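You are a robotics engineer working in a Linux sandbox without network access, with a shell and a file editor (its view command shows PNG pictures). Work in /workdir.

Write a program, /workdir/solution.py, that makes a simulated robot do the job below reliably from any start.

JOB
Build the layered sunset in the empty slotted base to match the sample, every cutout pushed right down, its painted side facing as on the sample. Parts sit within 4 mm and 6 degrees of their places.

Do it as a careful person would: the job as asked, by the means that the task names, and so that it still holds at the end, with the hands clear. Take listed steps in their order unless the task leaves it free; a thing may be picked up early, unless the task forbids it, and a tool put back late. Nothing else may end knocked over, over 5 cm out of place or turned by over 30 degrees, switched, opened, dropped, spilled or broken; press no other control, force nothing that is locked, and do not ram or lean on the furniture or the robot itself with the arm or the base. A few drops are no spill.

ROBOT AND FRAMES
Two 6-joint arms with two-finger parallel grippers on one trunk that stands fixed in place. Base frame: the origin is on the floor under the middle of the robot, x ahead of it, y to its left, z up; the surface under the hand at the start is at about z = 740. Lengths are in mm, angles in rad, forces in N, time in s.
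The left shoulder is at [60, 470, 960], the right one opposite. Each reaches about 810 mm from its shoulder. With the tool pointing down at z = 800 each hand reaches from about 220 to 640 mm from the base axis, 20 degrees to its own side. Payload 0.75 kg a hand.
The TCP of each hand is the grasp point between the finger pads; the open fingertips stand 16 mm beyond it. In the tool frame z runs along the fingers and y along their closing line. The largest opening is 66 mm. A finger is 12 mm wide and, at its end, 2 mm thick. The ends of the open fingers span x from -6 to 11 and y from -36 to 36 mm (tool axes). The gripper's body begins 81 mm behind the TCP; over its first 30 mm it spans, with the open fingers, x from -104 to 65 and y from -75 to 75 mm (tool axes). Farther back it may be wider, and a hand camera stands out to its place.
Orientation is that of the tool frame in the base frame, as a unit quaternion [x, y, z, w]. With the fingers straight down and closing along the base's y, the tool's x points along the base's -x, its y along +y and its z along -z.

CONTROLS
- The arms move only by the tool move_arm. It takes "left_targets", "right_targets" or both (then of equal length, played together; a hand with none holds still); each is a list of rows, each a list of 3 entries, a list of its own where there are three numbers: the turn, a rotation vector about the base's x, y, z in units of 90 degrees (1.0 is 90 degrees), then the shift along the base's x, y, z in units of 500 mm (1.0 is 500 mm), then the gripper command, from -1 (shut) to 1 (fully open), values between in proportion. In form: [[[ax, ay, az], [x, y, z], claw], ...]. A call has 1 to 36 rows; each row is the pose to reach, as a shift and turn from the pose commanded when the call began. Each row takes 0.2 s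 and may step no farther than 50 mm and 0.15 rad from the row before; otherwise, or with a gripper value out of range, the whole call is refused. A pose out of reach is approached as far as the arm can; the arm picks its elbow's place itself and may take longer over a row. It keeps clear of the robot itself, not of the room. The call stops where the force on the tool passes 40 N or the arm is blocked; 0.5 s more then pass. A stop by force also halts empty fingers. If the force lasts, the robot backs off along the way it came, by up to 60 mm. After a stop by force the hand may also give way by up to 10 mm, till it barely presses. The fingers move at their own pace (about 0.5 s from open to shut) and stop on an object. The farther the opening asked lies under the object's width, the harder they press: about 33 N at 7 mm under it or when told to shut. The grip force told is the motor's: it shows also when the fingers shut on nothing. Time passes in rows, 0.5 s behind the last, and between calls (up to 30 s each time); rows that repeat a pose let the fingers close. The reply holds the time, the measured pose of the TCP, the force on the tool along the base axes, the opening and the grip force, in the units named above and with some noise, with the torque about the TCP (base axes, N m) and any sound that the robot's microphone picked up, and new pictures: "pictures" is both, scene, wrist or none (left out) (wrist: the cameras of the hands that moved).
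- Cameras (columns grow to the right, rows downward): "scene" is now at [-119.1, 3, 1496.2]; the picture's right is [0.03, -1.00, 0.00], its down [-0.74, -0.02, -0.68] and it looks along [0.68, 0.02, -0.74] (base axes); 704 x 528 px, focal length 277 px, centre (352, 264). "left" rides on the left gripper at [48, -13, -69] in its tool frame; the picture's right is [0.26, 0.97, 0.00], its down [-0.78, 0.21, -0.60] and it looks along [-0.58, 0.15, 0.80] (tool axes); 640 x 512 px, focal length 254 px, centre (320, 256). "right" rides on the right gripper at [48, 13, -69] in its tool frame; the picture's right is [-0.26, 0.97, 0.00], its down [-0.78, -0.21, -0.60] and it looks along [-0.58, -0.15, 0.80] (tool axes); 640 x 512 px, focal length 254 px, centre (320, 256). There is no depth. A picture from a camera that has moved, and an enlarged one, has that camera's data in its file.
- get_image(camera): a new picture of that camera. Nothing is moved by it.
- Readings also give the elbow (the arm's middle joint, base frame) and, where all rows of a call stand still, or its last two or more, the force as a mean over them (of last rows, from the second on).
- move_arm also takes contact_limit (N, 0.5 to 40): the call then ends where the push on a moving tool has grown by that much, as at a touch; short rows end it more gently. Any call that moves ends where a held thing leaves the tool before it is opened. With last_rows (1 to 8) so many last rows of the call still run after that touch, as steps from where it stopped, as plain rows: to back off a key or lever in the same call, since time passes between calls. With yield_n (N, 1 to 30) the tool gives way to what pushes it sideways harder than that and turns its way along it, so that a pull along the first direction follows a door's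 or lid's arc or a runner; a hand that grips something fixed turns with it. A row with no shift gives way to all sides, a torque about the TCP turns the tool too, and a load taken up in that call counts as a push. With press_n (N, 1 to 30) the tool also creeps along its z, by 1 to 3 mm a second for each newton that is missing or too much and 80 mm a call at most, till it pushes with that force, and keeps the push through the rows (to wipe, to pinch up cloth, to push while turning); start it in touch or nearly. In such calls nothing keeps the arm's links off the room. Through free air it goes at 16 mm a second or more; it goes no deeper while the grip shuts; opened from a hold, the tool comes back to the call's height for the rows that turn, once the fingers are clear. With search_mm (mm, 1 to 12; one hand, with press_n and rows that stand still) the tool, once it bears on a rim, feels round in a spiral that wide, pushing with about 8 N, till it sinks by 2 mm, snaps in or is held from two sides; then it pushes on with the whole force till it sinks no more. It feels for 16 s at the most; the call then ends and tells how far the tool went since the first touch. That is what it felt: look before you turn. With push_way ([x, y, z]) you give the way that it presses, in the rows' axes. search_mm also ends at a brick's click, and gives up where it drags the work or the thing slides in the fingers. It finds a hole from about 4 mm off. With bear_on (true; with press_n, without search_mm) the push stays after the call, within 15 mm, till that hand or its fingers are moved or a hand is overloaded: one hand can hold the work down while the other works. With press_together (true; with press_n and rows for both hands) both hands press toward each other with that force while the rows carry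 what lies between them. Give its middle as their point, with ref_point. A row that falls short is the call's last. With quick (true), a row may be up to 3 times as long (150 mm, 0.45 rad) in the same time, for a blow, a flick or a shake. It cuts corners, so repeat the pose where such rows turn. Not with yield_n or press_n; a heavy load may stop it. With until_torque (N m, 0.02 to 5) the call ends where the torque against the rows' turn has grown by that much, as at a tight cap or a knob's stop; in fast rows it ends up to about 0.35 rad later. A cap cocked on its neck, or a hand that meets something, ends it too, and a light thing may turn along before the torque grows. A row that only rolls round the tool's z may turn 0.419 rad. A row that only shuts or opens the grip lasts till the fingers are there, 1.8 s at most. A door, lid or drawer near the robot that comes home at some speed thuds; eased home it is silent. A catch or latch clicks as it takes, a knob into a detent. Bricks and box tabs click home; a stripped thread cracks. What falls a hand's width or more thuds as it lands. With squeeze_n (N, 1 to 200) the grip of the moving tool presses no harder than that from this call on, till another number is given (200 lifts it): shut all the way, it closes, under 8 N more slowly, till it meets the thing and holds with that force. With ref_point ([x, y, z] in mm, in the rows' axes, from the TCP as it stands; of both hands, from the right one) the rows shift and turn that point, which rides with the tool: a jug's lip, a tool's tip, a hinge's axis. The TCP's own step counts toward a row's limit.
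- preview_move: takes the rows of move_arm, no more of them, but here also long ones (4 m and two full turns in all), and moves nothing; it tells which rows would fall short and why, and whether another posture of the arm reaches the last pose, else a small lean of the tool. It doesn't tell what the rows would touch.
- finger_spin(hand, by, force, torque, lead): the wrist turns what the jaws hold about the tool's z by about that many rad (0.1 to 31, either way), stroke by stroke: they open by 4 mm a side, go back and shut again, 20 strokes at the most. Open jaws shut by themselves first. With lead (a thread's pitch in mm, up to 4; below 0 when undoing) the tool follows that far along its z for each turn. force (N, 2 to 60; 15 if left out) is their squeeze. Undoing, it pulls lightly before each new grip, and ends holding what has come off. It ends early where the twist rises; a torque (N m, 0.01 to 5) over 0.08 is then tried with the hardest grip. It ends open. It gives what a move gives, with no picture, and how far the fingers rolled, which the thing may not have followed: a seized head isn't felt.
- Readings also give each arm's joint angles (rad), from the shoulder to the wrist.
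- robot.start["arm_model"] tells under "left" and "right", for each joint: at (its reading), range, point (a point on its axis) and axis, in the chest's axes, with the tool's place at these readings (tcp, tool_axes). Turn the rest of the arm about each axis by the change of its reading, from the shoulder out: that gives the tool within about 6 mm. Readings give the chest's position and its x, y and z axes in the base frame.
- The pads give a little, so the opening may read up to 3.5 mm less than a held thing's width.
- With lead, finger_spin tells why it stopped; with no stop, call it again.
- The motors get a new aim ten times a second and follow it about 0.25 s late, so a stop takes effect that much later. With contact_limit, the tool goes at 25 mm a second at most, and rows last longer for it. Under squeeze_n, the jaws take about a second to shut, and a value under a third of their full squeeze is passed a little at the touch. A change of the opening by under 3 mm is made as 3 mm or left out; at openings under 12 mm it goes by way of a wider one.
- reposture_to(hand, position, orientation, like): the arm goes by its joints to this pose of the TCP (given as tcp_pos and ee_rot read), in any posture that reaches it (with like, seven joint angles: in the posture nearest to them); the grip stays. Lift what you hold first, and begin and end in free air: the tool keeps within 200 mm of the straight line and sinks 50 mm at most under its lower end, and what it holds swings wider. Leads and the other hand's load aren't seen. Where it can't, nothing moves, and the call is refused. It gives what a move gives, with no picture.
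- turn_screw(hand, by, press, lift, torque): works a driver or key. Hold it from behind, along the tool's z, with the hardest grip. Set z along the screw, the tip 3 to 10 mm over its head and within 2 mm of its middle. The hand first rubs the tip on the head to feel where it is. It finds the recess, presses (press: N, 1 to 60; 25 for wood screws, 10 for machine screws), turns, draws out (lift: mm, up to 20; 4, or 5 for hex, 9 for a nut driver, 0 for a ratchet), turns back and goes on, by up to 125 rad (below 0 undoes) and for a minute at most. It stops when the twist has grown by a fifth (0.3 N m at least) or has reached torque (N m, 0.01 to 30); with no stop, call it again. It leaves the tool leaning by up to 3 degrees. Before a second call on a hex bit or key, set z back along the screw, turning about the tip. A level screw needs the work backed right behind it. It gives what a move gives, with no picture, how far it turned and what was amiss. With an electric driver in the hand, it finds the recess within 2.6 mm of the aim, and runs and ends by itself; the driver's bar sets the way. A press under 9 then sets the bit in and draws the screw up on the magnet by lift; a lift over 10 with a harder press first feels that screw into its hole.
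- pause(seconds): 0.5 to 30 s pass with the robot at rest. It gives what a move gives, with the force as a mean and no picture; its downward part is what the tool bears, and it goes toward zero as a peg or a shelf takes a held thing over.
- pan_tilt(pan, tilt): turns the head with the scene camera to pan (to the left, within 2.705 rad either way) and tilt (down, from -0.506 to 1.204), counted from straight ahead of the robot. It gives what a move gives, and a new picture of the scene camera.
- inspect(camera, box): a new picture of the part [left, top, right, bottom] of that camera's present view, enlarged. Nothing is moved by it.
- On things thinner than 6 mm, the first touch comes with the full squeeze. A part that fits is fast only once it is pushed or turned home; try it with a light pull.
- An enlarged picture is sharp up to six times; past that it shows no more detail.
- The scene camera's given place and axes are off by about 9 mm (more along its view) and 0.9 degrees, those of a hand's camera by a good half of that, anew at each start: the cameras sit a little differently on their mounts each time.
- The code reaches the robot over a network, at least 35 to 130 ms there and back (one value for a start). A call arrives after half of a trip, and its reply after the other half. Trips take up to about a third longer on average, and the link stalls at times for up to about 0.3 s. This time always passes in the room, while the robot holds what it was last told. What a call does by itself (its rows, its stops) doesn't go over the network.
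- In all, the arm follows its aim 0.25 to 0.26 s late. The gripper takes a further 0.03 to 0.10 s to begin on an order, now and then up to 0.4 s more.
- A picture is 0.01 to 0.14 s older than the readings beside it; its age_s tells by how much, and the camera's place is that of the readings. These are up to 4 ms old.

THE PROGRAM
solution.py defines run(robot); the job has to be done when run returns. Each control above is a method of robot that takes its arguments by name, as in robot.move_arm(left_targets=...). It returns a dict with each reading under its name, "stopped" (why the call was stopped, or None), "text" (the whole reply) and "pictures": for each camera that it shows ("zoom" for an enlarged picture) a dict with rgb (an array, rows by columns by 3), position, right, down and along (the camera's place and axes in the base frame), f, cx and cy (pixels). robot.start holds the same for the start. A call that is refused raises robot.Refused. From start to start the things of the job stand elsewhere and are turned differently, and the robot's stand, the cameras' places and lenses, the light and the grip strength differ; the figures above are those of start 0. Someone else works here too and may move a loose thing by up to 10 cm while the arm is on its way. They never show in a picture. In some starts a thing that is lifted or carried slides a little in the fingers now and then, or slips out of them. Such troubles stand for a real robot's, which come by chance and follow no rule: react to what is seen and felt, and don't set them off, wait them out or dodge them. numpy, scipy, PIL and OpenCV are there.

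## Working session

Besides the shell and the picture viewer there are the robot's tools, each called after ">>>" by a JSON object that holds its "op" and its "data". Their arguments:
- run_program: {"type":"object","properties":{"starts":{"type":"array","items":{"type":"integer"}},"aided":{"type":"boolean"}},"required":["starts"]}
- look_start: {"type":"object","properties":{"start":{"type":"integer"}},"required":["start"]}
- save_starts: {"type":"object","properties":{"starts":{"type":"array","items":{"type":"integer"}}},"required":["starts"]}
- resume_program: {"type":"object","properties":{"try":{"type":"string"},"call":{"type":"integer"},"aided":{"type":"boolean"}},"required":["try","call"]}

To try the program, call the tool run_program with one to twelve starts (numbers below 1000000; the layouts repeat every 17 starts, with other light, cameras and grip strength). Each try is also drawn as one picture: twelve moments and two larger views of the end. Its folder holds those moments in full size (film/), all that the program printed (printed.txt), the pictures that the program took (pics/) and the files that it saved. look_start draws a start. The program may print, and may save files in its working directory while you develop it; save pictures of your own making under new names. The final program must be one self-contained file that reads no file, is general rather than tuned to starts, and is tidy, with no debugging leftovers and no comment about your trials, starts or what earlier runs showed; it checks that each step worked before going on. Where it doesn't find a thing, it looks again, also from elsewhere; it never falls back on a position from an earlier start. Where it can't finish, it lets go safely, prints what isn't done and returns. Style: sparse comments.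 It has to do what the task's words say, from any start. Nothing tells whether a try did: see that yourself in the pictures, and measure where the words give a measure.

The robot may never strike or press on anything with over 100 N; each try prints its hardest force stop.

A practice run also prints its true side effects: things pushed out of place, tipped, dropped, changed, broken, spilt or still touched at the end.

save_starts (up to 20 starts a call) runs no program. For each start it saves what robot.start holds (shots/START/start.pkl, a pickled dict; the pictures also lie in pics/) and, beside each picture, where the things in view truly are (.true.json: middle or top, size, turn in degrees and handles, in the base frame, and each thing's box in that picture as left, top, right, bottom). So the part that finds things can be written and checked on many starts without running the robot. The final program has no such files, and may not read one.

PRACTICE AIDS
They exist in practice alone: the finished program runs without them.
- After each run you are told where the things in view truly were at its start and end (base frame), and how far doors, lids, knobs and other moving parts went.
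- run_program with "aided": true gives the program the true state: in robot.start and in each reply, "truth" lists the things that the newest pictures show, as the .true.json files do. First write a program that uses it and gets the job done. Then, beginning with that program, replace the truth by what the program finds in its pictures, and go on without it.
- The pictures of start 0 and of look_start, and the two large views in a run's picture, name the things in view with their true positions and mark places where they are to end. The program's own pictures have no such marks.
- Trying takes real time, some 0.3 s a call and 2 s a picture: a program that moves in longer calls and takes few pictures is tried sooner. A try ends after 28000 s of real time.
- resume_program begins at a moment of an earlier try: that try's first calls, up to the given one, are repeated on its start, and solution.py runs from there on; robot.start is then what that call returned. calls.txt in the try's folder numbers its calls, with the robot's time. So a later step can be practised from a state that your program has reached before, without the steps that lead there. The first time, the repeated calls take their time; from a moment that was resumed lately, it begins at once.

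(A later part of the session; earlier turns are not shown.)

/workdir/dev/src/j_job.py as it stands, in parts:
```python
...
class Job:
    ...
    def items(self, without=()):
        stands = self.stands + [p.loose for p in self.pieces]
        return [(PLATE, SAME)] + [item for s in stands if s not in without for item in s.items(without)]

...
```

```bash
cd /workdir/dev; cat src/b_things.py src/d_fingers.py | cut -c1-170 | head -330; cat dbg.py
```

```text
# ---------------------------------------------------------------- the things

TABLE_Z = 740.0
THICK, TAB_DEPTH, TAPER = 6.0, 14.0, 2.5


class Shape:
    """A solid in a box, with points along its edges and points of known colour."""

    def __init__(self, low, high):
        self.low, self.high = np.array(low, float), np.array(high, float)
        self.edges = np.zeros((0, 15))
        self.colours = []

    def edge(self, a, b, face1, face2, dark=(0, 0, 0)):
        a, b = np.array(a, float), np.array(b, float)
        n = max(1, round(norm(b - a) / 0.8))
        points = a + (b - a) * ((np.arange(n) + 0.5) / n)[:, None]
        rest = np.tile(np.r_[(b - a) / n, face1, face2, dark], (n, 1))
        self.edges = np.r_[self.edges, np.c_[points, rest]]

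    def solid(self, points, grow):
        return np.ones(points.shape[:-1], bool)

    def gap(self, points):
        beyond = np.maximum(self.low - points, points - self.high)
        return norm(beyond.clip(0)) + beyond.max(-1).clip(None, 0)

    def skin(self, step):
        """Points on the box's sides and on its face towards z."""
        points = grid(*(np.linspace(a, b, 2 + int((b - a) / step)) for a, b in zip(self.low, self.high)))
        return points[(points == self.high).any(1) | (points == self.low)[:, :2].any(1)]

    def faces(self):
        """Polygons that together cover the solid from wherever it is seen."""
        corners = grid(*zip(self.low, self.high))
        return corners[[(1, 3, 7, 5), (0, 1, 3, 2), (4, 5, 7, 6), (0, 1, 5, 4), (2, 3, 7, 6)], :]

    def hides(self, eye, points, grow):
        ray = points - eye
        ray = np.where(abs(ray) < 1e-9, 1e-9, ray)
        a, b = (self.low - grow - eye) / ray, (self.high + grow - eye) / ray
        near, far = np.minimum(a, b).max(1).clip(0), np.maximum(a, b).min(1).clip(None, 1)
        hit = near < far
        t = near[hit, None] + (far - near)[hit, None] * np.linspace(0, 1, 32)
        hit[hit] = self.solid(eye + ray[hit, None] * t[..., None], grow).any(1)
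        return hit


class Board(Shape):
    def __init__(self, length, width, height, colour, slots=()):
        x, y = length / 2, width / 2
        super().__init__((-x, -y, -height), (x, y, 0))
        self.top, self.slots = TABLE_Z + height, slots
        for a, b, side in self.sides(0, 0, x, y):
            self.edge(a, b, UP, side)
        for x0, y0, half_x, half_y in slots:
            for a, b, side in self.sides(x0, y0, half_x, half_y):
                self.edge(a, b, UP, UP, -side)
        self.colours = [(*p, 0, colour) for p in grid(np.linspace(8 - x, x - 8, 9), np.linspace(8 - y, y - 8, 5))]

    @staticmethod
    def sides(x0, y0, x, y):
        c = [(x0 - x, y0 - y, 0), (x0 + x, y0 - y, 0), (x0 + x, y0 + y, 0), (x0 - x, y0 + y, 0)]
        return zip(c, c[1:] + c[:1], (-Y, X, Y, -X))


class Cutout(Shape):
    """body: the outline above the shoulder, from right to left; tabs: (middle, length) of each;
    grips: (x, z) at which to hold it by its faces; pinches: (x, z, turn, width) at which to hold it by its edges."""
    CELL = 0.2

    def __init__(self, body, tabs, colours, grips, pinches=(), lines=()):
        self.tabs, self.grips = tabs, grips
        self.pinches = [*pinches, *((x, -10, 0, length) for x, length in tabs)]
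        self.feet = np.array([(x, 0, -TAB_DEPTH) for x, _ in tabs])
        ring = [(x, z, THICK / 2) for x, z in body]
        for x, length in tabs:
            for s in (-1, 1):
                ring += [(x + s * length / 2, 0, THICK / 2), (x + s * length / 2, TAPER - TAB_DEPTH, THICK / 2),
                         (x + s * (length / 2 - 1.5), -TAB_DEPTH, 1.8)][::-s]
        ring = np.array(ring)
        self.outline = ring[:, :2]
        (x0, z0), (x1, z1) = self.outline.min(0), self.outline.max(0)
        super().__init__((x0, -THICK / 2, z0), (x1, THICK / 2, z1))
        way = np.roll(self.outline, -1, 0) - self.outline
        out = np.c_[way[:, 1], 0 * way[:, 0], -way[:, 0]] / norm(way)[:, None]
        for (xa, za, ya), (xb, zb, yb), side, before in zip(ring, np.roll(ring, -1, 0), out, np.roll(out, 1, 0)):
            for s in (-1, 1):
                self.edge((xa, s * ya, za), (xb, s * yb, zb), s * Y, side)
            if side @ before < np.cos(25 * DEG):
                self.edge((xa, -ya, za), (xa, ya, za), side, before)
        for line in lines:
            for (xa, za), (xb, zb) in zip(line, line[1:]):
                self.edge((xa, -THICK / 2, za), (xb, -THICK / 2, zb), -Y, -Y)
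        self.colours = [(x, -THICK / 2, z, colour) for colour, points in colours.items() for x, z in points]
        self.corner = np.array([x0, z0]) - 5
        mask = np.zeros((int((z1 - z0 + 10) / self.CELL), int((x1 - x0 + 10) / self.CELL)), np.uint8)
        cv2.fillPoly(mask, [np.round((self.outline - self.corner) / self.CELL * 16).astype(np.int32)], 1, shift=4)
        self.outside = self.CELL * (cv2.distanceTransform(1 - mask, cv2.DIST_L2, 5)
                                    - cv2.distanceTransform(mask, cv2.DIST_L2, 5))
        self.middle, self.weight = self.inside(400).mean(0), mask.sum() * self.CELL ** 2 * 3.5e-5  # in N

    def distance(self, x, z):
        rows, cols = self.outside.shape
        return self.outside[np.round((z - self.corner[1]) / self.CELL).astype(int).clip(0, rows - 1),
                            np.round((x - self.corner[0]) / self.CELL).astype(int).clip(0, cols - 1)]

    def solid(self, points, grow):
        return self.distance(points[..., 0], points[..., 2]) < 2 * grow

    def gap(self, points):
        within = points.clip(self.low - 4, self.high + 4)
        inplane = self.distance(within[..., 0], within[..., 2])
        inplane = np.hypot(inplane.clip(0), norm((points - within)[..., ::2]))
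        return np.hypot(inplane, (abs(points[..., 1]) - THICK / 2).clip(0))

    def skin(self, step):
        points = self.edges[:, :3]
        return points[::int(step / 0.8)]

    def faces(self):
        return [np.insert(self.outline, 1, y, axis=1) for y in np.linspace(-THICK / 2, THICK / 2, 4)]

    def ring(self, count):
        """The outline as a closed line of so many equal stretches."""
        x, z = np.r_[self.outline, self.outline[:1]].T
        along = np.r_[0, np.cumsum(np.hypot(np.diff(x), np.diff(z)))]
        t = np.linspace(0, along[-1], count + 1)
        return np.c_[np.interp(t, along, x), 0 * t, np.interp(t, along, z)]

    def inside(self, count):
        points = np.random.default_rng(0).uniform(self.low, self.high, (10 * count, 3))
        return points[self.solid(points, 0)][:count]


def arc(x, z, a, b, start, end, n):
    return [(x + a * np.cos(t), z + b * np.sin(t)) for t in np.linspace(start, end, n + 1) * DEG]


def mirrored(half):
    return half + [(-x, z) for x, z in half[::-1] if abs(x) > 1e-6]


def on_stem(head):
    stem = [(12, 0), (12, 6), (4, 6)]
    return stem + head + [(-x, z) for x, z in stem[::-1]]


CUTOUTS = {
    "wave": Cutout(
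        mirrored([(68, 0)] + arc(51, 11, 17, 10, 0, 165, 11) + [(34, 11)] + arc(17, 11, 17, 10, 15, 165, 10) + [(0, 11)]),
        [(-38, 20), (38, 20)], {"blue": [(x, 8) for x in (-55, -35, -15, 15, 35, 55)]},
        [(-17, 8), (17, 8), (-48, 8), (48, 8)], [(x, 10.5, 90, 21) for x in (-56, -17, 17, 56)]),
    "hill": Cutout(
        arc(0, 0, 54, 40, 0, 180, 22), [(-26, 20), (26, 20)], {"green": [(-35, 10), (-15, 20), (0, 8), (15, 20), (35, 10)]},
        [(0, 24), (-20, 20), (20, 20)], [(0, 20, 90, 40)]),
    "short pine": Cutout(
        mirrored([(10.5, 0), (10.5, 5), (4, 5), (4, 7.8), (17, 7.8), (7.4, 19.8), (13.3, 19.8), (5.7, 31.7), (9.35, 31.7),
                  (0, 52)]),
        [(0, 10)], {"green": [(0, 14), (0, 26)]},
        [(0, 22), (0, 32)], [(0, 7, 0, 34), (0, 20, 0, 26.5), (0, 32, 0, 18.5)]),
    "tall pine": Cutout(
        mirrored([(13.5, 0), (13.5, 5), (4, 5), (4, 11.4), (22, 11.4), (9.6, 28.9), (17.2, 28.9), (7.4, 46.4),
                  (12.1, 46.4), (0, 76)]),
        [(0, 14)], {"green": [(0, 18), (0, 34), (0, 50)]},
        [(0, 36), (0, 50)], [(0, 0, 0, 27), (0, 11.5, 0, 44), (0, 29, 0, 34.5), (0, 47, 0, 24)]),
    "sailboat": Cutout(
        [(16, 0), (16, 16), (17, 16), (25, 27), (1.8, 27), (1.8, 30), (23, 30), (1.8, 69), (1.8, 70), (-1.8, 70),
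         (-1.8, 62), (-20, 30), (-1.8, 30), (-1.8, 27), (-25, 27), (-17, 16), (-16, 16), (-16, 0)],
        [(0, 18)], {"blue": [(-8, 8), (8, 8)]},
        [(0, 36), (1, 47)], [(0, 7, 0, 32), (0, 27, 0, 50)]),
    "lighthouse": Cutout(
        mirrored(arc(0, 0, 22, 13, 0, 57.4, 5) + [(8, 62), (6, 62), (6, 70), (11, 70), (0, 81)]),
        [(0, 22)], {"red": [(0, 16), (0, 40)]},
        [(0, 52)], [(0, 0, 0, 44), (0, 23, 0, 22.5), (0, 50, 0, 18.5)]),
    "mountain": Cutout(
        [(118, 0), (118, 22), (115, 22), (72, 64), (46, 38), (30, 52), (6, 30), (-22, 56), (-41, 38.5), (-70, 70),
         (-115, 22), (-118, 22), (-118, 0)],
        [(-50, 24), (50, 24)], {"purple": [(x, z) for x in (-100, -70, -45, -20, 30, 50, 72, 100) for z in (10, 26)]},
        [(-22, 36), (30, 34), (-66, 44), (68, 40)], [(6, 18, 90, 35.5), (29, 26, 90, 52), (-22, 28, 90, 56)]),
    "sun": Cutout(
        on_stem([(4, 49.5)] + arc(0, 76, 27, 27, -75, 255, 22) + [(-4, 49.5)]),
        [(0, 16)], {"yellow": [(0, 76), (-14, 76), (14, 76), (0, 62), (0, 90)]},
        [(0, 80)], [(0, 3, 0, 24), (0, 36, 0, 8)] + [(0, 76, turn, 54) for turn in (-45, 0, 45)]),
    "cloud": Cutout(
        on_stem(arc(0, 84, 26, 8, -81, 49, 9) + arc(8, 89, 9, 9, 25, 131, 5) + arc(-8, 91, 11, 11, 45, 165, 6)
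                + arc(0, 84, 26, 8, 136.5, 261, 9)),
        [(0, 12)], {"red": [(0, 25), (0, 60)]},
        [(0, 81)], [(0, 3, 0, 24), (0, 30, 0, 8), (0, 55, 0, 8), (0, 84, 0, 52), (-13, 89, 90, 25)]),
    "sky": Cutout(
        arc(0, 0, 120, 150, 0, 180, 22), [(-80, 28), (80, 28)],
        {"purple": arc(0, 0, 113, 141, 10, 170, 6), "red": arc(0, 0, 97, 121, 10, 170, 6),
         "orange": arc(0, 0, 76, 97, 10, 170, 6), "yellow": arc(0, 0, 40, 55, 20, 160, 4)},
        [(0, 125), (-40, 115), (40, 115)], lines=[arc(0, 0, a, b, 0, 180, 22) for a, b in ((106, 132), (88, 110), (62, 84))]),
}
# Where the cutouts stand in the sample, low ones first, and on each of the two drying blocks.
DESIGN = [("wave", 52, -56), ("hill", -66, -28), ("short pine", -46, -56), ("mountain", 0, 0), ("sailboat", 26, -28),
          ("tall pine", -98, -56), ("lighthouse", 92, -28), ("sun", 0, 28), ("cloud", -68, 28), ("cloud", 68, 28),
          ("sky", 0, 56)]
RACKS = [[("sky", 0, 55), ("lighthouse", -95, 0), ("cloud", -10, 0), ("tall pine", 85, 0), ("hill", -55, -55),
          ("short pine", 80, -55)],
         [("mountain", 0, 55), ("sun", -90, 0), ("sailboat", 0, 0), ("cloud", 90, 0), ("wave", 0, -55)]]


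def slots_for(layout, play_x, play_y):
    return [(x + middle, y, length / 2 + play_x, THICK / 2 + play_y)
            for kind, x, y in layout for middle, length in CUTOUTS[kind].tabs]


BASE = Board(260, 146, 24, "wood", slots_for(DESIGN, 0.5, 0.28))
BLOCKS = [Board(260, 150, 20, "grey", slots_for(rack, 1.0, 0.7)) for rack in RACKS]
PLINTH = Board(280, 160, 70, "black")
PLINTH.colours = [(x, -80, z, "black") for x in (-125, -105, 105, 125) for z in (-20, -50)]
PLATE = Shape((-300, -700, 700), (173, 700, 819))
TABLE = Shape((0, -900, 600), (1200, 900, TABLE_Z))
# ---------------------------------------------------------------- the fingers
# The tip frame has the tool's axes and lies midway between the ends of the fingers.

TIP = shift(4.6, 0, 16)


def finger_corners(back, opening, side):
    """Corners of a finger's section so far behind its end: near and far from the camera, inner and outer."""
    near, far = 5 + 0.201 * back, -4.97 - 0.36 * back
    inner, outer = opening / 2 + 0.12 + 0.1 * back, opening / 2 + 2.02 + 0.438 * back
    return np.array([(x, side * y, -back) for x in (near, far) for y in (inner, outer)])


def finger_model(opening):
    shape = Shape((0, 0, 900), (1, 1, 901))
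    for side in (-1, 1):
        end, start, middle, root = (finger_corners(back, opening, side) for back in (0, 1, 30, 50))
        shape.edge(start[1], middle[1], -UP, -UP, (-1, -0.2 * side, 0))
        shape.edge(start[2], root[2], -UP, -UP, (0.3, side, 0))
        shape.edge(end[0] - 1.5 * X, end[2] + 1.5 * X, -UP, -UP, (0, side, -0.3))
    return [(shape, SAME)]


def mask_fingers(view, tip, opening):
    """Marks what the fingers hide; tip leads from the tip frame to the camera."""
    for side in (-1, 1):
        blade = np.concatenate([finger_corners(back, opening, side) for back in range(0, 100, 3)])
        bulge = np.concatenate([finger_corners(back, opening, side) + (back - 45) * 0.27 * X
                                for back in range(45, 100, 3)])
        for points in (blade, bulge):
            seen = place(tip, points)
            hull = cv2.convexHull(view.pixel(seen[seen[:, 2] > 5]).round().astype(np.int32))
            cv2.fillConvexPoly(view.free, hull, 0)
    view.free = cv2.erode(view.free, np.ones((3, 3), np.uint8), iterations=round(view.f / 127))


def locate_fingers(shots, nominal):
    """Where the tip frame lies before the camera, from (view, opening) pairs; and how well it fits."""
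    info = certainty(5, 5, 7, 0.01, 0.01, 0.01)
    moves = np.c_[grid(span(13, 1), span(13, 1), span(24, 1.5)) @ nominal[:3, :3], np.zeros((27 * 27 * 33, 3))]
    models = [finger_model(opening) for _, opening in shots]
    scores = sum(view.scores(model, nominal, moves, blur=2)[0] for (view, _), model in zip(shots, models))
    best = Fit(nominal)
    for _ in range(4):
        move = moves[scores.argmax()]
        scores[norm(moves - move) < 4] = -9
        T, fits = refine_jointly([(view, SAME, model, ()) for (view, _), model in zip(shots, models)],
                                 nominal @ twist(move), nominal, info)
        fit = Fit(T, sum(f.shown for f in fits), sum(f.count for f in fits), score=sum(f.score for f in fits))
        best = max(best, fit, key=lambda f: f.score)
    return best


def finger_skin(opening):
    points = np.concatenate([finger_corners(back, opening, side) for back in range(0, 97, 6) for side in (-1, 1)])
    points[:, 1] = points[:, 1].clip(-opening / 2 - 29, opening / 2 + 29)
    points[:, 0] = points[:, 0].clip(-35) + (points[:, 0] > 0) * (-points[:, 2] - 45).clip(0, 35) * 0.27
    return np.r_[points, (points[1::4] + points[3::4]) / 2]


def finger_boxes(opening):
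    points = finger_skin(opening)
    parts = [points[(points[:, 1] * side > 0) & (points[:, 2] <= -a) & (points[:, 2] >= -b)]
             for side in (-1, 1) for a, b in ((0, 12), (12, 36), (36, 96))]
    return [Shape(part.min(0), part.max(0)) for part in parts]


def body_boxes(side):
    """The gripper behind the fingers; side is 1 for the left hand and -1 for the right."""
    camera = sorted((0, -28 * side))
    return [Shape((-42, -76, -128), (33, 76, -96)), Shape((-110, -25, -166), (-45, 25, -113)),
            Shape((35, camera[0], -121), (63, camera[1], -82)), Shape((-40, -35, -240), (30, 35, -130))]


def clearance(points, poses, items, enough=25.0):
    """For each item and each of the poses, the least distance from the points to it."""
    least = np.full((len(items), len(poses)), enough)
    middle = (points.min(0) + points.max(0)) / 2
    radius, points = norm(points - middle).max(), points.astype(np.float32)
    for k, (shape, T) in enumerate(items):
        local = (inv(T) @ poses).astype(np.float32)
        near = shape.gap(place(local, [middle])[:, 0]) < radius + enough
        x, y, z = np.moveaxis(local[near, :3, :3] @ points.T + local[near, :3, 3:], 1, 0)
        low, high = shape.low - enough, shape.high + enough
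        close = (z < high[2]) & (y > low[1]) & (y < high[1]) & (x > low[0]) & (x < high[0])
        if close.any():
            gaps = np.full(close.shape, enough)
            gaps[close] = shape.gap(np.c_[x[close], y[close], z[close]])
            least[k, near] = gaps.min(1).clip(None, enough)
    return least
# ======== DEV HOOKS
import pickle,sys,time
np.set_printoptions(suppress=True,linewidth=200,precision=1)
_L=open('log.txt','w');_N=[0];_T0=time.process_time();_J=[None]
def log(*a): print(*a,file=_L,flush=True)
def u6(T):
    v=untwist(T);v[3:]/=DEG;return v
def _ov(v,model,T,others=(),img=None,col=(0,255,0)):
    im=cv2.resize(v.rgb,None,fx=1,fy=1) if img is None else img
    P,n,d=v.edges(model,T,others,4)
    if len(P)==0: return im
    uv=v.pixel(place(T,P));off,found,st=v.find_edges(uv,n,d,1.5)
    for (a,b),ok in zip(uv,found&(abs(off)<.8)): cv2.circle(im,(int(a+.5),int(b+.5)),0,col if ok else (255,0,255),-1)
    return im
_search=View.search;_last=[None]
def search(v,model,prior,info,moves,others=(),*a):
    f=_search(v,model,prior,info,moves,others,*a);_last[0]=(f,u6(inv(prior)@f.T),len(moves))
    if v is not _J[0].scene:
        if not hasattr(v,'im'):
            v.im=v.rgb.copy();v.n='%03d%s'%(_N[0],''.join(a.name[0] for a in _J[0].arms if a.view is v) or 'z')
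        _ov(v,model,f.T,others,v.im,(0,255,0) if len(model)>1 or isinstance(model[0][0],Board) else (0,255,255));cv2.imwrite('o%s.jpg'%v.n,v.im[:,:,::-1].clip(0,255).astype(np.uint8),[1,90])
    return f
View.search=search
def _wrap(cls,name,after=None,before=None):
    f=getattr(cls,name)
    def g(*a,**k):
        if before: before(*a,**k)
        r=None
        try:
            r=f(*a,**k);return r
        finally:
            if after: after(r,*a,**k)
    setattr(cls,name,g)
def _fit():
    if _last[0] is None: return 'none'
    f,d,n=_last[0];_last[0]=None;return '%.2f n%d %s'%(f.share,f.count,d)
_wrap(Job,'__init__',before=lambda j,r:_J.__setitem__(0,j))
_wrap(Job,'sight',lambda r,j,arm,s,*a:log('   #%d sight'%_N[0],s.name,_fit()))
def _held(r,j,arm,*a,**k):
    p=arm.held;s=''
    if getattr(j,'_slot',None) is not None and p is not None:
        st,at=j._slot;e=np.array([(x,0,0) for x,_ in p.shape.tabs]);T=inv(st.pose()@at)@arm.tip()@p.at
        s=str((place(T,e-14*UP)-e).round(1).tolist())+' '+str(u6(T)[3:])
    log('   #%d TAB'%_N[0],s,'w',arm.opening,'F',arm.reply[arm.name+'_force'])
_wrap(Job,'sight_held',_held)
_wrap(Job,'sight_piece',lambda r,j,arm,p,*a:log('   #%d piece'%_N[0],p.kind,_fit()))
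def _fetch(j,arm,p,hold):
    j._slot=None;log('FETCH',p.kind,arm.name,'hold',hold[:3,3],'z',hold[:3,2].round(2).tolist(),'D %.0f'%arm.stretch(p.pose()@hold),'cpu %.0f'%(time.process_time()-_T0))
_wrap(Job,'fetch',before=_fetch)
def _pick(j,arm,p,hold,w):
    j._slot=None;log('PICK',p.kind,arm.name,'w',w,'hold',hold[:3,3],'z',hold[:3,2].round(2).tolist(),'at',(p.pose()@hold)[:3,3],'down %.0f'%(np.arccos(-(p.pose()@hold)[2,2])/DEG),'D %.0f'%arm.stretch(p.pose()@hold),'cpu %.0f'%(time.process_time()-_T0))
_wrap(Job,'pick_up',before=_pick)
_wrap(Job,'hand_over',lambda r,j,a:log('HANDED',[m.opening for m in j.arms]),lambda j,a:log('HAND_OVER from',a.name,a.opening))
_wrap(Job,'locate',lambda r,j,p:log('LOCATED #%d'%_N[0],p.kind,p.stand and (p.stand.name,p.pose()[:3,3],'normal %.0f'%(np.arccos(abs(p.pose()[2,1]))/DEG))),lambda j,p:log('LOCATE',p.kind,p.last[:3,3]))
def _ins(j,arm,st,at):
    j._slot=st,at;log(' INSERT',arm.held.kind,'D %.0f'%arm.stretch(st.pose()@at@inv(arm.held.at)))
_wrap(Job,'insert',before=_ins)
_wrap(Job,'survey',lambda r,j:log('SURVEY',[(s.name,j.belief[s.name]/[1,1,DEG]) for s in j.stands if s.found()],CELLS[(j.table>0)&(abs(CELLS[...,1])<200),0].min()))
_wrap(Job,'slide',lambda r,j,way:log('SLID',j.base.spot()/[1,1,DEG]),lambda j,way:log('SLIDE',j.base.spot()/[1,1,DEG],'->',way[-1]/[1,1,DEG]))
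def _fol(r,arm,path,*a,**k):
    log('  #%d %s n%d miss'%(_N[0],arm.name[0],len(path)),(arm.tip()[:3,3]-arm.tip(np.array(path[-1]))[:3,3]),((arm.q-path[-1])*1e3).round().astype(int),arm.lean.astype(int),arm.reply['stopped'] or '')
_wrap(Arm,'follow',_fol)
_lf=locate_fingers
def locate_fingers(shots,nom):
    f=_lf(shots,nom);log('FINGERS %.2f'%f.share,u6(inv(nom)@f.T));return f
_ti=Trouble.__init__
def _tr(s,*a): _ti(s,*a);log('TROUBLE #%d'%_N[0],*a)
Trouble.__init__=_tr
class _Robot:
    def __init__(s,r): s._r=r;s.start=r.start;s.Refused=r.Refused
    def __getattr__(s,n):
        def g(**k):
            _N[0]+=1;o=getattr(s._r,n)(**k)
            if 'microphone' in o['text'] or 'sound' in o['text'].lower(): log('   SOUND',[l for l in o['text'].split('\n') if 'sound' in l.lower() or 'microphone' in l])
            if n=='move_arm' and not o['stopped'] and ('short' in o['text'] or 'reach' in o['text'] or 'clear' in o['text']): log('   TEXT #%d'%_N[0],o['text'][:300].replace('\n','|'))
            return o
        return g
_run=run
def run(robot):
    _run(_Robot(robot));j=_J[0];print('calls',_N[0],'cpu %.0f'%(time.process_time()-_T0),'placed',len(j.base.pieces),'fell',[p.kind for p in j.pieces if p.last is not None])
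```

```bash
cd /workdir; cat dev/src/h_survey.py; ls runs/040_start13 runs/039_start13 | head -30; cat runs/040_start13/printed.txt | head -30; cat solution.py | head -40
```

```text
# ---------------------------------------------------------------- finding things by colour

# Log brightness, red less green, and blue less green, against the white table.
TINTS = {"white": (0, 0, 0), "grey": (-0.48, -0.02, 0.04), "wood": (-0.68, 0.23, -0.16), "black": (-1.77, 0.03, 0),
         "blue": (-1.55, -0.4, 0.3), "green": (-1.65, -0.5, -0.58), "orange": (-1.2, 0.57, -1.05),
         "purple": (-1.6, 0.4, 0.62), "red": (-1.14, 1.0, 0.4), "yellow": (-0.91, 0.16, -1.15)}


BARE = (0.13, -0.36)  # the last two of these for the back of a cutout
CELL = 5
CELLS = grid(np.arange(0, 1200, CELL), span(900, CELL), [TABLE_Z]).reshape(1200 // CELL, -1, 3)
MIDDLE = (abs(CELLS[..., 0] - 480) < 200) & (abs(CELLS[..., 1]) < 450)


def tints(view, back):
    """The tint of each pixel; back leads from the room to the camera."""
    uv = view.pixel(place(back, CELLS[MIDDLE]))
    pixels = sample(view.rgb, uv[None, view.open_at(uv)])[0] if view.open_at(uv).sum() > 100 else view.rgb[view.free > 0]
    white = np.median(pixels[pixels.sum(1) >= np.percentile(pixels.sum(1), 60)], 0)
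    r, g, b = np.moveaxis(np.log((cv2.GaussianBlur(view.rgb, (0, 0), 0.8) + 8) / (white + 8)), 2, 0)
    return np.dstack([(r + g + b) / 3, r - g, b - g])


def tint_maps(view, back):
    """How much each pixel looks like each of the tints."""
    seen, maps = tints(view, back), []
    for light, *colour in TINTS.values():
        off = (norm(seen[..., 1:] - np.float32(colour)) / (0.07 + 0.25 * norm(colour))) ** 2
        off += ((seen[..., 0] - light) / (0.2 if light > -0.5 else 0.35)) ** 2
        maps.append(np.pad(cv2.GaussianBlur(np.exp(-off / 2), (0, 0), 1.2), 1))
    return np.array(maps, np.float32)


def likely_places(view, back, maps, stand, others):
    """The places (x, y, yaw) off the other stands at which the stand's colours match best."""
    board = stand.board
    probes = [(*place(M, c[:3]), c[3]) for shape, M in stand.model() for c in shape.colours
              if shape is board or shape is not BASE]
    for a, b, _ in board.sides(0, 0, board.high[0] + 14, board.high[1] + 14):
        probes += [(*p[:2], TABLE_Z - board.top, "white") for p in np.linspace(a, b, 5, endpoint=False)]
    points, layer = np.array([p[:3] for p in probes]), np.array([list(TINTS).index(p[3]) for p in probes])
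    places = grid(np.arange(220, 920, 14), span(640, 14), np.arange(-180, 180, 7.5) * DEG)
    if stand.found():
        places = places[(norm(places[:, :2] - stand.spot()[:2]) < 250) & (abs(wrap(places[:, 2] - stand.spot()[2])) < 1.2)]
    for other in others:
        places = places[apart(board, places, other) > -30]
    scores, best = view.rate(maps, layer, points, back @ flat(places, board.top)), []
    for _ in range(4):
        best.append(places[scores.argmax()])
        scores[(norm(places[:, :2] - best[-1][:2]) < 35) & (abs(wrap(places[:, 2] - best[-1][2])) < 20 * DEG)] = -1
    return best


def table_top(view, back, maps):
    """Which of the cells are on the part of the table that the view shows."""
    white = (sample(maps[0], view.pixel(place(back, CELLS)) + 1) > 0.25).astype(np.uint8)
    parts = cv2.connectedComponents(cv2.morphologyEx(white, cv2.MORPH_OPEN, np.ones((5, 5))))[1]
    main = (np.isin(parts, 1 + np.flatnonzero(np.bincount(parts[MIDDLE])[1:] > 100)) | MIDDLE & (CELLS[..., 0] > 400)).astype(np.uint8)
    return cv2.fillConvexPoly(main, cv2.convexHull(cv2.findNonZero(main)), 1)


# ---------------------------------------------------------------- finding a cutout that has fallen


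def cover(view, back, items):
    """The pixels in or beside any of the items."""
    mask = np.zeros_like(view.free)
    for face in (place(back @ T, face) for shape, T in items for face in shape.faces()):
        if face[:, 2].min() > 20:
            cv2.fillPoly(mask, [view.pixel(face).round().astype(np.int32)], 1)
    return cv2.dilate(mask, np.ones((7, 7), np.uint8)) > 0


class Clues:
    """What a view shows on the table besides the known items."""

    def __init__(self, view, back, table, items):
        self.view, self.back, self.items, self.tints = view, back, items, tints(view, back)
        columns, rows = np.meshgrid(*(np.arange(n) - c for n, c in zip(view.size, view.centre)))
        eye, rays = inv(back)[:3, 3], np.dstack([columns, rows, 0 * rows + view.f]) @ back[:3, :3]
        cells = (eye + rays * (TABLE_Z - eye[2]) / rays[..., 2:].clip(None, -1) - CELLS[0, 0]) / CELL
        known = cover(view, back, [item for item in items if item[0] is PLINTH or isinstance(item[0], Cutout)])
        self.free = np.pad(sample(cv2.erode(table, np.ones((5, 5))), cells[..., 1::-1]) * view.free * ~known, 1)
        colour = norm(self.tints[..., 1:])
        not_wood = norm(self.tints[..., 1:] - TINTS["wood"][1:]) + 0.5 * (self.tints[..., 0] + 0.5).clip(0)
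        on_base = cover(view, back, [item for item in items if item[0] is BASE])
        colour = np.interp(np.where(on_base, np.minimum(colour, not_wood), colour), (0.12, 0.26), (-0.3, 1))
        self.coloured = (np.pad(colour, 1) * self.free).astype(np.float32)[None]

    def colour(self, points, poses):
        """How much colour there is at a cutout's points, at each pose."""
        seen = self.back @ poses
        facing = abs((seen[:, :3, 1] * seen[:, :3, 3]).sum(1)) / norm(seen[:, :3, 3])
        return self.view.rate(self.coloured, 0, points, seen) * (facing + 0.25)

    def edges(self, ring, poses, blur):
        """How well the ring lies on edges, at each pose."""
        scale, scores = self.view.f / norm(place(self.back, poses[:, :3, 3].mean(0))), []
        maps = (self.view.edge_maps(int(np.clip(blur * scale, 2, 8))) - 0.12) * self.free
        for u, v in self.view.project(ring, self.back @ poses):
            du, dv = np.diff(u), np.diff(v)
            layer = np.round(np.arctan2(du, -dv) * 8 / np.pi).astype(np.int32) % 8
            scores.append((look_up(maps, layer, u[:, 1:] - du / 2, v[:, 1:] - dv / 2) * np.hypot(du, dv)).sum(1))
        return np.concatenate(scores) / scale / norm(np.diff(ring, axis=0)).sum()

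    def paint(self, shape, T):
        """Above nil if the face that is in view at that pose is painted or bare as it should be."""
        eye, total = inv(self.back @ T)[:3, 3], 0.0
        for x, y, z, colour in shape.colours:
            point = place(T, [(x, np.copysign(y, eye[1]), z)])
            uv = self.view.pixel(place(self.back, point))
            if self.view.open_at(uv)[0] and uncovered(place(T, eye), point, self.items, 0)[0]:
                tint = sample(self.tints, uv[None])[0, 0, 1:]
                total += np.clip(norm(tint - TINTS[colour][1:]) - norm(tint - BARE), -0.5, 0.5) * eye[1] / norm(eye)
        return total


def likely_poses(shape, clues, point, radius, rng):
    """Poses of its middle in which a cutout may have come to rest within about the radius of the point."""
    n, middle, size = 200000, (shape.low + shape.high) / 2, norm(shape.high - shape.low) / 2
    inside, ring = shape.inside(250) - middle, shape.ring(100) - middle

    def resting(poses):
        return TABLE_Z + 2 - (poses[:, 2, :3] @ ring[::3].T).min(1)

    def best(keep):
        """The best poses, but not too many at any one place."""
        order = np.argsort(-scores)[:10 * keep]
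        cell = poses[order, :2, 3] // 40 @ [1, 100]
        rank = sum((cell == c) * np.cumsum(cell == c) for c in np.unique(cell))
        return poses[order[np.argsort(rank > keep / 3, kind="stable")[:keep]]]

    tilts = rng.uniform(0, np.pi / 4, n) * rng.integers(0, 3, n) + rng.choice([-np.pi / 2, np.pi / 2], n)
    poses = about(2, rng.uniform(0, 2 * np.pi, n)) @ about(0, tilts) @ about(1, rng.uniform(0, 2 * np.pi, n))
    poses[:, :3, 3] = np.c_[point[:2] + rng.normal(size=(n, 2)) * radius / 2, resting(poses) + rng.choice([0, 22], n)]
    scores = sum(c.colour(inside[:50], poses) for c in clues)
    for keep, step in ((2000, size / 4), (1000, size / 6), (500, size / 9), (250, size / 14), (120, 3), (60, 2), (30, 2)):
        poses = best(keep)
        for _ in range(3):
            moves = rng.normal(size=(keep, 20, 6)) * np.repeat([1, 1.5 / size], 3) * np.linspace(0, step, 20)[:, None]
            near = np.repeat(poses, 20, 0) @ twist(moves.reshape(-1, 6))
            near[:, 2, 3] = near[:, 2, 3].clip(resting(near) - 2, resting(near) + 45)
            scores = sum(c.colour(inside[:80], near) if keep > 500 else c.colour(inside, near) + 2 * c.edges(ring, near, step)
                         for c in clues).reshape(keep, 20)
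            poses, scores = near[np.arange(keep) * 20 + scores.argmax(1)], scores.max(1)
    return best(12)


def seek(shape, clues, point, radius, guesses):
    """The pose of a fallen cutout, if the clues leave no doubt of it and of which side is painted."""
    rng, centre, model = np.random.default_rng(len(clues)), shift(*(shape.low + shape.high) / 2), [(shape, SAME)]
    model, sigmas = moved(inv(centre), model), np.repeat([4, 0.1], 3)

    def refine(T):
        shots = [(c.view, c.back, model, moved(inv(T), c.items)) for c in clues]
        T, fits = refine_jointly(shots, T, T, certainty(*sigmas), (6, 4, 3, 2, 1.5, 1.5))
        return sum(f.count * (f.share - 0.3) for f in fits), T, fits

    def nearby(T):
        moves = rng.normal(size=(20000, 6)) * sigmas * rng.uniform(0.3, 1.8, (20000, 1))
        scores = sum(c.view.scores(model, c.back @ T, moves, moved(inv(T), c.items))[0] for c in clues)
        return [T, *(T @ twist(moves[np.argsort(-scores)[:3]]))]

    poses = [*likely_poses(shape, clues, point, radius, rng), *(T @ centre for T in guesses)]
    for keep in (3, 1, 0):
        found = sorted(map(refine, poses), key=lambda f: -f[0])
        poses = [near for _, T, _ in found[:keep] for near in nearby(T)]
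    _, T, fits = found[0]
    paint = sum(c.paint(shape, T @ inv(centre)) for c in clues)
    if paint < 0:
        _, T, fits = refine(T @ about(2, np.pi))
    log("  SEEK paint %.1f" % paint, ["%.2f/%d" % (f.share, f.count) for f in fits], T[:3, 3])
    if abs(paint) > 0.3 and sum(f.share > 0.65 and f.count > 40 for f in fits) >= 2:
        return T @ inv(centre)
runs/039_start13:
calls.txt
film
film.png
log.txt
o004z.jpg
o005z.jpg
o006z.jpg
o014l.jpg
o023r.jpg
o025l.jpg
o026l.jpg
o028l.jpg
o030l.jpg
o031l.jpg
o032l.jpg
o033l.jpg
o037l.jpg
o038l.jpg
o039l.jpg
o041l.jpg
o042l.jpg
o043l.jpg
o045l.jpg
o046l.jpg
o049l.jpg
o050l.jpg
o051l.jpg
o052l.jpg
o054l.jpg
slotted base [324.0, 128.0, 751.0] -177.0 1
sky panel [440.0, 448.0, 828.0] -64.0 0
lighthouse cutout [349.0, 510.0, 793.0] -64.0 0
cloud cutout [257.0, 97.0, 806.0] -177.0 1
tall pine cutout [428.0, 348.0, 791.0] -64.0 0
hill cutout [317.0, 450.0, 773.0] -64.0 0
short pine cutout [367.0, 186.0, 782.0] -177.0 1
mountain cutout [442.0, -102.0, 788.0] -67.0 0
sun cutout [325.0, 100.0, 807.0] -178.0 1
sailboat cutout [296.0, 155.0, 791.0] -177.0 1
cloud cutout [427.0, -207.0, 804.0] -67.0 0
wave cutout [269.0, 181.0, 766.0] -177.0 1
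drying block [391.0, -124.0, 750.0] -67.0 0
glued sunset sample [736.0, 80.0, 862.0] -81.0 0
drying block [391.0, 424.0, 750.0] -64.0 0
import cv2
def run(robot):
    r=robot.pan_tilt(pan=0.1,tilt=0.95)
    for t in r['truth']: print(t['name'],t['centre'],t.get('yaw'),t.get('tilt'))
    robot.inspect(camera='scene',box=[220,180,440,345])
    robot.get_image(camera='right')
```

```bash
cd /workdir/runs/039_start13; grep -n "#115[0-9]\|#116[0-9]\|HAND" log.txt | tail -40 | cut -c1-420; sed -n 1155,1165p calls.txt | cut -c1-300
```

```text
1206:HAND_OVER from left 4.8
1223:HANDED [20.7, 5.3]
1224:HAND_OVER from right 5.3
1241:HANDED [4.8, 21.2]
2996:HAND_OVER from left 5.1
3004:  #1152 r n22 miss [ 2.8 -0.1 -4.8] [ -6   4  12  -8 -15  10] [ 1  1 -1 -1 -1  1] 
3005:   #1152 sight mountain from place 1 of block 2 0.79 n152 [-0.6 -0.9  0.1  0.2 -0.3 -0.3]
3006:  #1153 r n3 miss [ 0.6 -0.7 -0.9] [ -3  -6  13  -3 -16   7] [-1  1 -1 -1 -1  1] 
3007:   #1153 sight mountain from place 1 of block 2 0.89 n212 [ 1.2 -0.5 -0.3 -0.   0.4  0.2]
3008:  #1154 r n4 miss [-1.2  1.3 -0.5] [ 1  1 -1  4 -5 -2] [-1  1 -1 -1 -1 -1] 
3009:   #1154 sight mountain from place 1 of block 2 0.84 n218 [-0.4 -0.2 -0.3  0.1 -0.2  0.1]
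3010:  #1155 r n1 miss [-0.3  0.2  0.2] [-1 -1  1  5 -4 -3] [ 0 -1  1 -1  1  1] 
3012:   TEXT #1158 clock: 2581.4|left_tcp_pos: [335.4, 146.0, 986.7]|left_ee_rot: [-0.323, 0.869, 0.162, 0.338]|left_force: [-1.2, 6.6, -1.5]|left_ft_torque: [-0.08, -0.09, 0.0]|left_gripper_width: 21.2|left_grip_force: 0.0|left_joint angles: [1.171, 0.4, 0.0, 1.452, -0.695, 1.634, 1.962]|left_elbow: [127.0, 312.0, 12
3013:  #1158 l n6 miss [ 16.6  13.2 -14.3] [ 43  -3  57  12 -61  -9] [-1  1 -1 -1  1  1] 
3014:TROUBLE #1158 the left arm has no clear way
3015:   TEXT #1159 clock: 2582.3|left_tcp_pos: [335.4, 145.8, 986.7]|left_ee_rot: [-0.323, 0.869, 0.161, 0.338]|left_force: [-1.1, 5.3, -1.4]|left_ft_torque: [-0.06, -0.06, -0.05]|left_gripper_width: 21.2|left_grip_force: 0.0|left_joint angles: [1.171, 0.4, 0.0, 1.45, -0.695, 1.634, 1.962]|left_elbow: [127.0, 312.0, 1
3016:TROUBLE #1159 the left arm has no clear way
3017:   TEXT #1160 clock: 2583.2|left_tcp_pos: [335.4, 145.7, 986.8]|left_ee_rot: [-0.323, 0.869, 0.161, 0.338]|left_force: [-1.3, 5.8, -1.4]|left_ft_torque: [-0.08, -0.07, -0.04]|left_gripper_width: 21.2|left_grip_force: 0.1|left_joint angles: [1.171, 0.4, 0.0, 1.45, -0.695, 1.634, 1.962]|left_elbow: [127.0, 312.0, 1
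3018:TROUBLE #1160 the left arm has no clear way
3019:   TEXT #1161 clock: 2584.1|left_tcp_pos: [335.4, 145.6, 986.8]|left_ee_rot: [-0.323, 0.869, 0.161, 0.338]|left_force: [-2.2, 5.6, -1.4]|left_ft_torque: [-0.07, -0.13, 0.04]|left_gripper_width: 21.2|left_grip_force: 0.0|left_joint angles: [1.171, 0.4, 0.0, 1.45, -0.695, 1.634, 1.962]|left_elbow: [127.0, 312.0, 12
3020:TROUBLE #1161 the left arm has no clear way
3021:   TEXT #1162 clock: 2585.0|left_tcp_pos: [335.4, 145.5, 986.8]|left_ee_rot: [-0.323, 0.869, 0.161, 0.338]|left_force: [-2.1, 3.9, -1.1]|left_ft_torque: [-0.08, -0.06, -0.01]|left_gripper_width: 21.2|left_grip_force: 0.0|left_joint angles: [1.171, 0.4, 0.0, 1.449, -0.695, 1.634, 1.962]|left_elbow: [127.0, 312.0, 
3022:TROUBLE #1162 the left arm cannot be drawn back
3023:HANDED [21.2, 4.8]
3024:TROUBLE #1162 the left arm has no clear way
3025:   TEXT #1163 clock: 2585.9|left_tcp_pos: [335.3, 145.5, 986.8]|left_ee_rot: [-0.323, 0.869, 0.161, 0.338]|left_force: [-0.9, 5.1, -1.2]|left_ft_torque: [-0.03, -0.09, -0.05]|left_gripper_width: 21.2|left_grip_force: 0.1|left_joint angles: [1.171, 0.4, 0.0, 1.449, -0.695, 1.634, 1.962]|left_elbow: [127.0, 312.0, 
3026:TROUBLE #1163 the left arm has no clear way
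3027:   TEXT #1164 clock: 2586.8|left_tcp_pos: [335.3, 145.4, 986.8]|left_ee_rot: [-0.323, 0.869, 0.161, 0.338]|left_force: [-0.4, 5.5, -0.7]|left_ft_torque: [-0.06, -0.07, -0.01]|left_gripper_width: 21.2|left_grip_force: 0.0|left_joint angles: [1.171, 0.401, 0.0, 1.449, -0.695, 1.634, 1.962]|left_elbow: [127.0, 312.0
3028:TROUBLE #1164 the left arm has no clear way
3029:   TEXT #1165 clock: 2587.6|left_tcp_pos: [335.3, 145.3, 986.8]|left_ee_rot: [-0.323, 0.869, 0.161, 0.338]|left_force: [-1.1, 4.7, -0.5]|left_ft_torque: [-0.07, -0.06, 0.03]|left_gripper_width: 21.2|left_grip_force: 0.0|left_joint angles: [1.171, 0.401, 0.0, 1.449, -0.695, 1.634, 1.962]|left_elbow: [127.0, 312.0,
3030:TROUBLE #1165 the left arm has no clear way
3031:   TEXT #1166 clock: 2588.5|left_tcp_pos: [335.3, 145.2, 986.9]|left_ee_rot: [-0.323, 0.869, 0.161, 0.338]|left_force: [-1.4, 5.0, -1.4]|left_ft_torque: [-0.09, -0.06, 0.02]|left_gripper_width: 21.2|left_grip_force: 0.1|left_joint angles: [1.171, 0.401, 0.0, 1.449, -0.695, 1.634, 1.962]|left_elbow: [127.0, 312.0,
3032:TROUBLE #1166 the left arm cannot be drawn back
3034:TROUBLE #1166 the left arm has no clear way
3035:   TEXT #1167 clock: 2589.3|left_tcp_pos: [335.3, 145.1, 986.9]|left_ee_rot: [-0.323, 0.869, 0.161, 0.338]|left_force: [-0.8, 4.9, -2.2]|left_ft_torque: [-0.1, -0.08, 0.02]|left_gripper_width: 21.2|left_grip_force: 0.0|left_joint angles: [1.171, 0.401, 0.0, 1.447, -0.695, 1.634, 1.962]|left_elbow: [127.0, 312.0, 
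3036:TROUBLE #1167 the left arm has no clear way
3037:   TEXT #1168 clock: 2590.2|left_tcp_pos: [335.3, 145.0, 986.9]|left_ee_rot: [-0.323, 0.869, 0.16, 0.339]|left_force: [-1.0, 4.2, -1.4]|left_ft_torque: [-0.08, -0.07, -0.01]|left_gripper_width: 21.2|left_grip_force: 0.1|left_joint angles: [1.173, 0.401, 0.0, 1.447, -0.695, 1.634, 1.962]|left_elbow: [127.0, 311.1,
3038:TROUBLE #1168 the left arm has no clear way
3039:   TEXT #1169 clock: 2591.1|left_tcp_pos: [335.4, 145.0, 986.9]|left_ee_rot: [-0.323, 0.869, 0.16, 0.339]|left_force: [-1.0, 3.5, -0.6]|left_ft_torque: [-0.08, -0.06, 0.0]|left_gripper_width: 21.2|left_grip_force: 0.0|left_joint angles: [1.173, 0.401, 0.0, 1.447, -0.695, 1.634, 1.962]|left_elbow: [127.0, 311.1, 1
3040:TROUBLE #1169 the left arm has no clear way
1155 2577.3 s move_arm
1156 2578.7 s move_arm
1157 2580.1 s move_arm
1158 2581.4 s move_arm
1159 2582.3 s move_arm
1160 2583.2 s move_arm
1161 2584.1 s move_arm
1162 2585.0 s move_arm
1163 2585.9 s move_arm
1164 2586.8 s move_arm
1165 2587.6 s move_arm
```

```bash
cd /workdir; cat > solution.py <<'EOF'
def run(robot):
    s=robot.start
    print({k:v for k,v in s.items() if k not in ('pictures','truth','arm_model','text')})
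    r=robot.move_arm(left_targets=[[[0,0,0],[0,0,0.04],-0.35],[[0,0,0],[0,0,0.08],-0.35]],pictures='both')
    print(r['text'])
    r=robot.move_arm(left_targets=[[[0,0,0],[0,0.04,0],-0.35],[[0,0,0],[0,0.08,0],-0.35]],pictures='none')
    print(r['text'])
    r=robot.preview_move(left_targets=[[[0,0,0],[0,0,0.04],-0.35],[[0,0,0],[0,0,0.08],-0.35]])
    print(r['text'])
EOF
```

```text
(no output)
```

>>> {"op": "resume_program", "data": {"try": "039_start13", "call": 1158, "aided": true}}

```text
start 13: the program ran to its end; ended at 2527 s after 3 calls; force stops 1, the hardest at 40 N; side effects: none; picture: runs/041_start13/film.png
truly, at the start (base frame, mm): slotted base middle [430.0, 125.0, 752.0], turned 176.0 degrees; sky panel middle [441.0, 447.0, 828.0], turned -64.0 degrees; lighthouse cutout middle [349.0, 508.0, 793.0], turned -64.0 degrees; cloud cutout middle [387.0, 432.0, 804.0], turned -64.0 degrees; tall pine cutout middle [429.0, 347.0, 791.0], turned -64.0 degrees; hill cutout middle [318.0, 448.0, 773.0], turned -64.0 degrees; short pine cutout middle [377.0, 327.0, 779.0], turned -64.0 degrees; mountain cutout middle [443.0, -106.0, 788.0], turned -66.0 degrees; sun cutout middle [357.0, -46.0, 804.0], turned -66.0 degrees; sailboat cutout middle [393.0, -128.0, 788.0], turned -66.0 degrees; cloud cutout middle [429.0, -210.0, 804.0], turned -66.0 degrees; wave cutout middle [343.0, -150.0, 763.0], turned -66.0 degrees; drying block middle [393.0, -128.0, 750.0], turned -66.0 degrees; drying block middle [391.0, 423.0, 750.0], turned -64.0 degrees; glued sunset sample middle [736.0, 80.0, 862.0], turned -81.0 degrees
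truly, at the end (base frame, mm): slotted base middle [341.0, 102.0, 752.0], turned -157.0 degrees; sky panel middle [378.0, 271.0, 782.0], turned -119.0 degrees; lighthouse cutout middle [246.0, 92.0, 797.0], turned -157.0 degrees; cloud cutout middle [290.0, 50.0, 808.0], turned -158.0 degrees; tall pine cutout middle [390.0, 409.0, 763.0], turned -178.0 degrees; hill cutout middle [391.0, 152.0, 777.0], turned -157.0 degrees; short pine cutout middle [367.0, 95.0, 767.0], turned 77.0 degrees; mountain cutout middle [282.0, 187.0, 788.0], turned 131.0 degrees; sun cutout middle [352.0, 76.0, 808.0], turned -158.0 degrees; sailboat cutout middle [304.0, 114.0, 793.0], turned -157.0 degrees; cloud cutout middle [492.0, 135.0, 757.0], turned -177.0 degrees; wave cutout middle [272.0, 133.0, 767.0], turned -157.0 degrees; drying block middle [390.0, -123.0, 750.0], turned -67.0 degrees
w 2: joint 5 at its end (1 is at the shoulder); short by 8.0 mm and 0.0 rad)', 'right_tcp_pos': [204.6, 22.9, 1001.4], 'right_ee_rot': [-0.276, 0.903, 0.106, 0.312], 'right_force': [0.7, 3.2, -0.8], 'right_ft_torque': [0.04, 0.04, 0.09], 'right_gripper_width': 0.0, 'right_grip_force': 25.2, 'right_joint angles': [1.466, 0.253, 0.0, 1.58, -0.62, 0.925, 1.157], 'right_elbow': [74.0, -338.0, 1235.9], "left joints allow a turn about the tool's z of": [4.887, -1.047], 'chest position': [-0.0, -0.0, 959.9], 'chest axes': [[1.0, 0.0, 0.0], [0.0, 1.0, 0.0], [0.0, 0.0, 1.0]], 'head pan, tilt': [-0.002, 0.85], 'stops so far': '1, the hardest at 40 N'}
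clock: 2526.1
left_tcp_pos: [270.0, 677.3, 1291.4]
left_ee_rot: [0.805, -0.136, -0.467, -0.34]
left_force: [-2.7, 0.0, -3.9]
left_ft_torque: [0.02, -0.08, -0.07]
left_gripper_width: 20.9
left_grip_force: 0.2
left_joint angles: [-0.209, 0.021, 0.0, 1.211, -1.388, 2.196, 1.854]
left_elbow: [124.9, 483.9, 1259.0]
left hand out of reach, approached as far as the arm can: row 1 (row 1: joint 5 at its end (1 is at the shoulder); short by 10.0 mm and 0.0 rad)
right_tcp_pos: [204.6, 22.9, 1001.4]
right_ee_rot: [-0.276, 0.903, 0.106, 0.312]
right_force: [1.2, 2.3, -0.6]
right_ft_torque: [0.05, 0.02, 0.08]
right_gripper_width: 0.0
right_grip_force: 25.9
right_joint angles: [1.466, 0.253, 0.0, 1.58, -0.62, 0.925, 1.157]
right_elbow: [74.0, -338.0, 1235.9]
left joints allow a turn about the tool's z of: [4.887, -1.222]
chest position: [-0.0, -0.0, 959.9]
chest axes: [[1.0, 0.0, 0.0], [0.0, 1.0, 0.0], [0.0, 0.0, 1.0]]
head pan, tilt: [-0.002, 0.85]
stops so far: 1, the hardest at 40 N
clock: 2527.2
left_tcp_pos: [268.7, 716.0, 1293.9]
left_ee_rot: [0.805, -0.135, -0.466, -0.341]
left_force: [-2.9, -0.8, -4.4]
left_ft_torque: [0.04, -0.02, 0.12]
left_gripper_width: 20.9
left_grip_force: 0.1
left_joint angles: [-0.316, 0.056, 0.0, 1.159, -1.375, 2.1, 1.815]
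left_elbow: [133.1, 493.9, 1255.8]
right_tcp_pos: [204.5, 22.9, 1001.5]
right_ee_rot: [-0.276, 0.903, 0.106, 0.312]
right_force: [1.1, 3.7, -0.2]
right_ft_torque: [0.04, 0.05, 0.07]
right_gripper_width: 0.0
right_grip_force: 25.9
right_joint angles: [1.466, 0.253, 0.0, 1.58, -0.62, 0.925, 1.157]
right_elbow: [74.0, -338.0, 1235.9]
left joints allow a turn about the tool's z of: [4.712, -1.222]
chest position: [-0.0, -0.0, 959.9]
chest axes: [[1.0, 0.0, 0.0], [0.0, 1.0, 0.0], [0.0, 0.0, 1.0]]
head pan, tilt: [-0.002, 0.85]
stops so far: 1, the hardest at 40 N
every row is in reach
```

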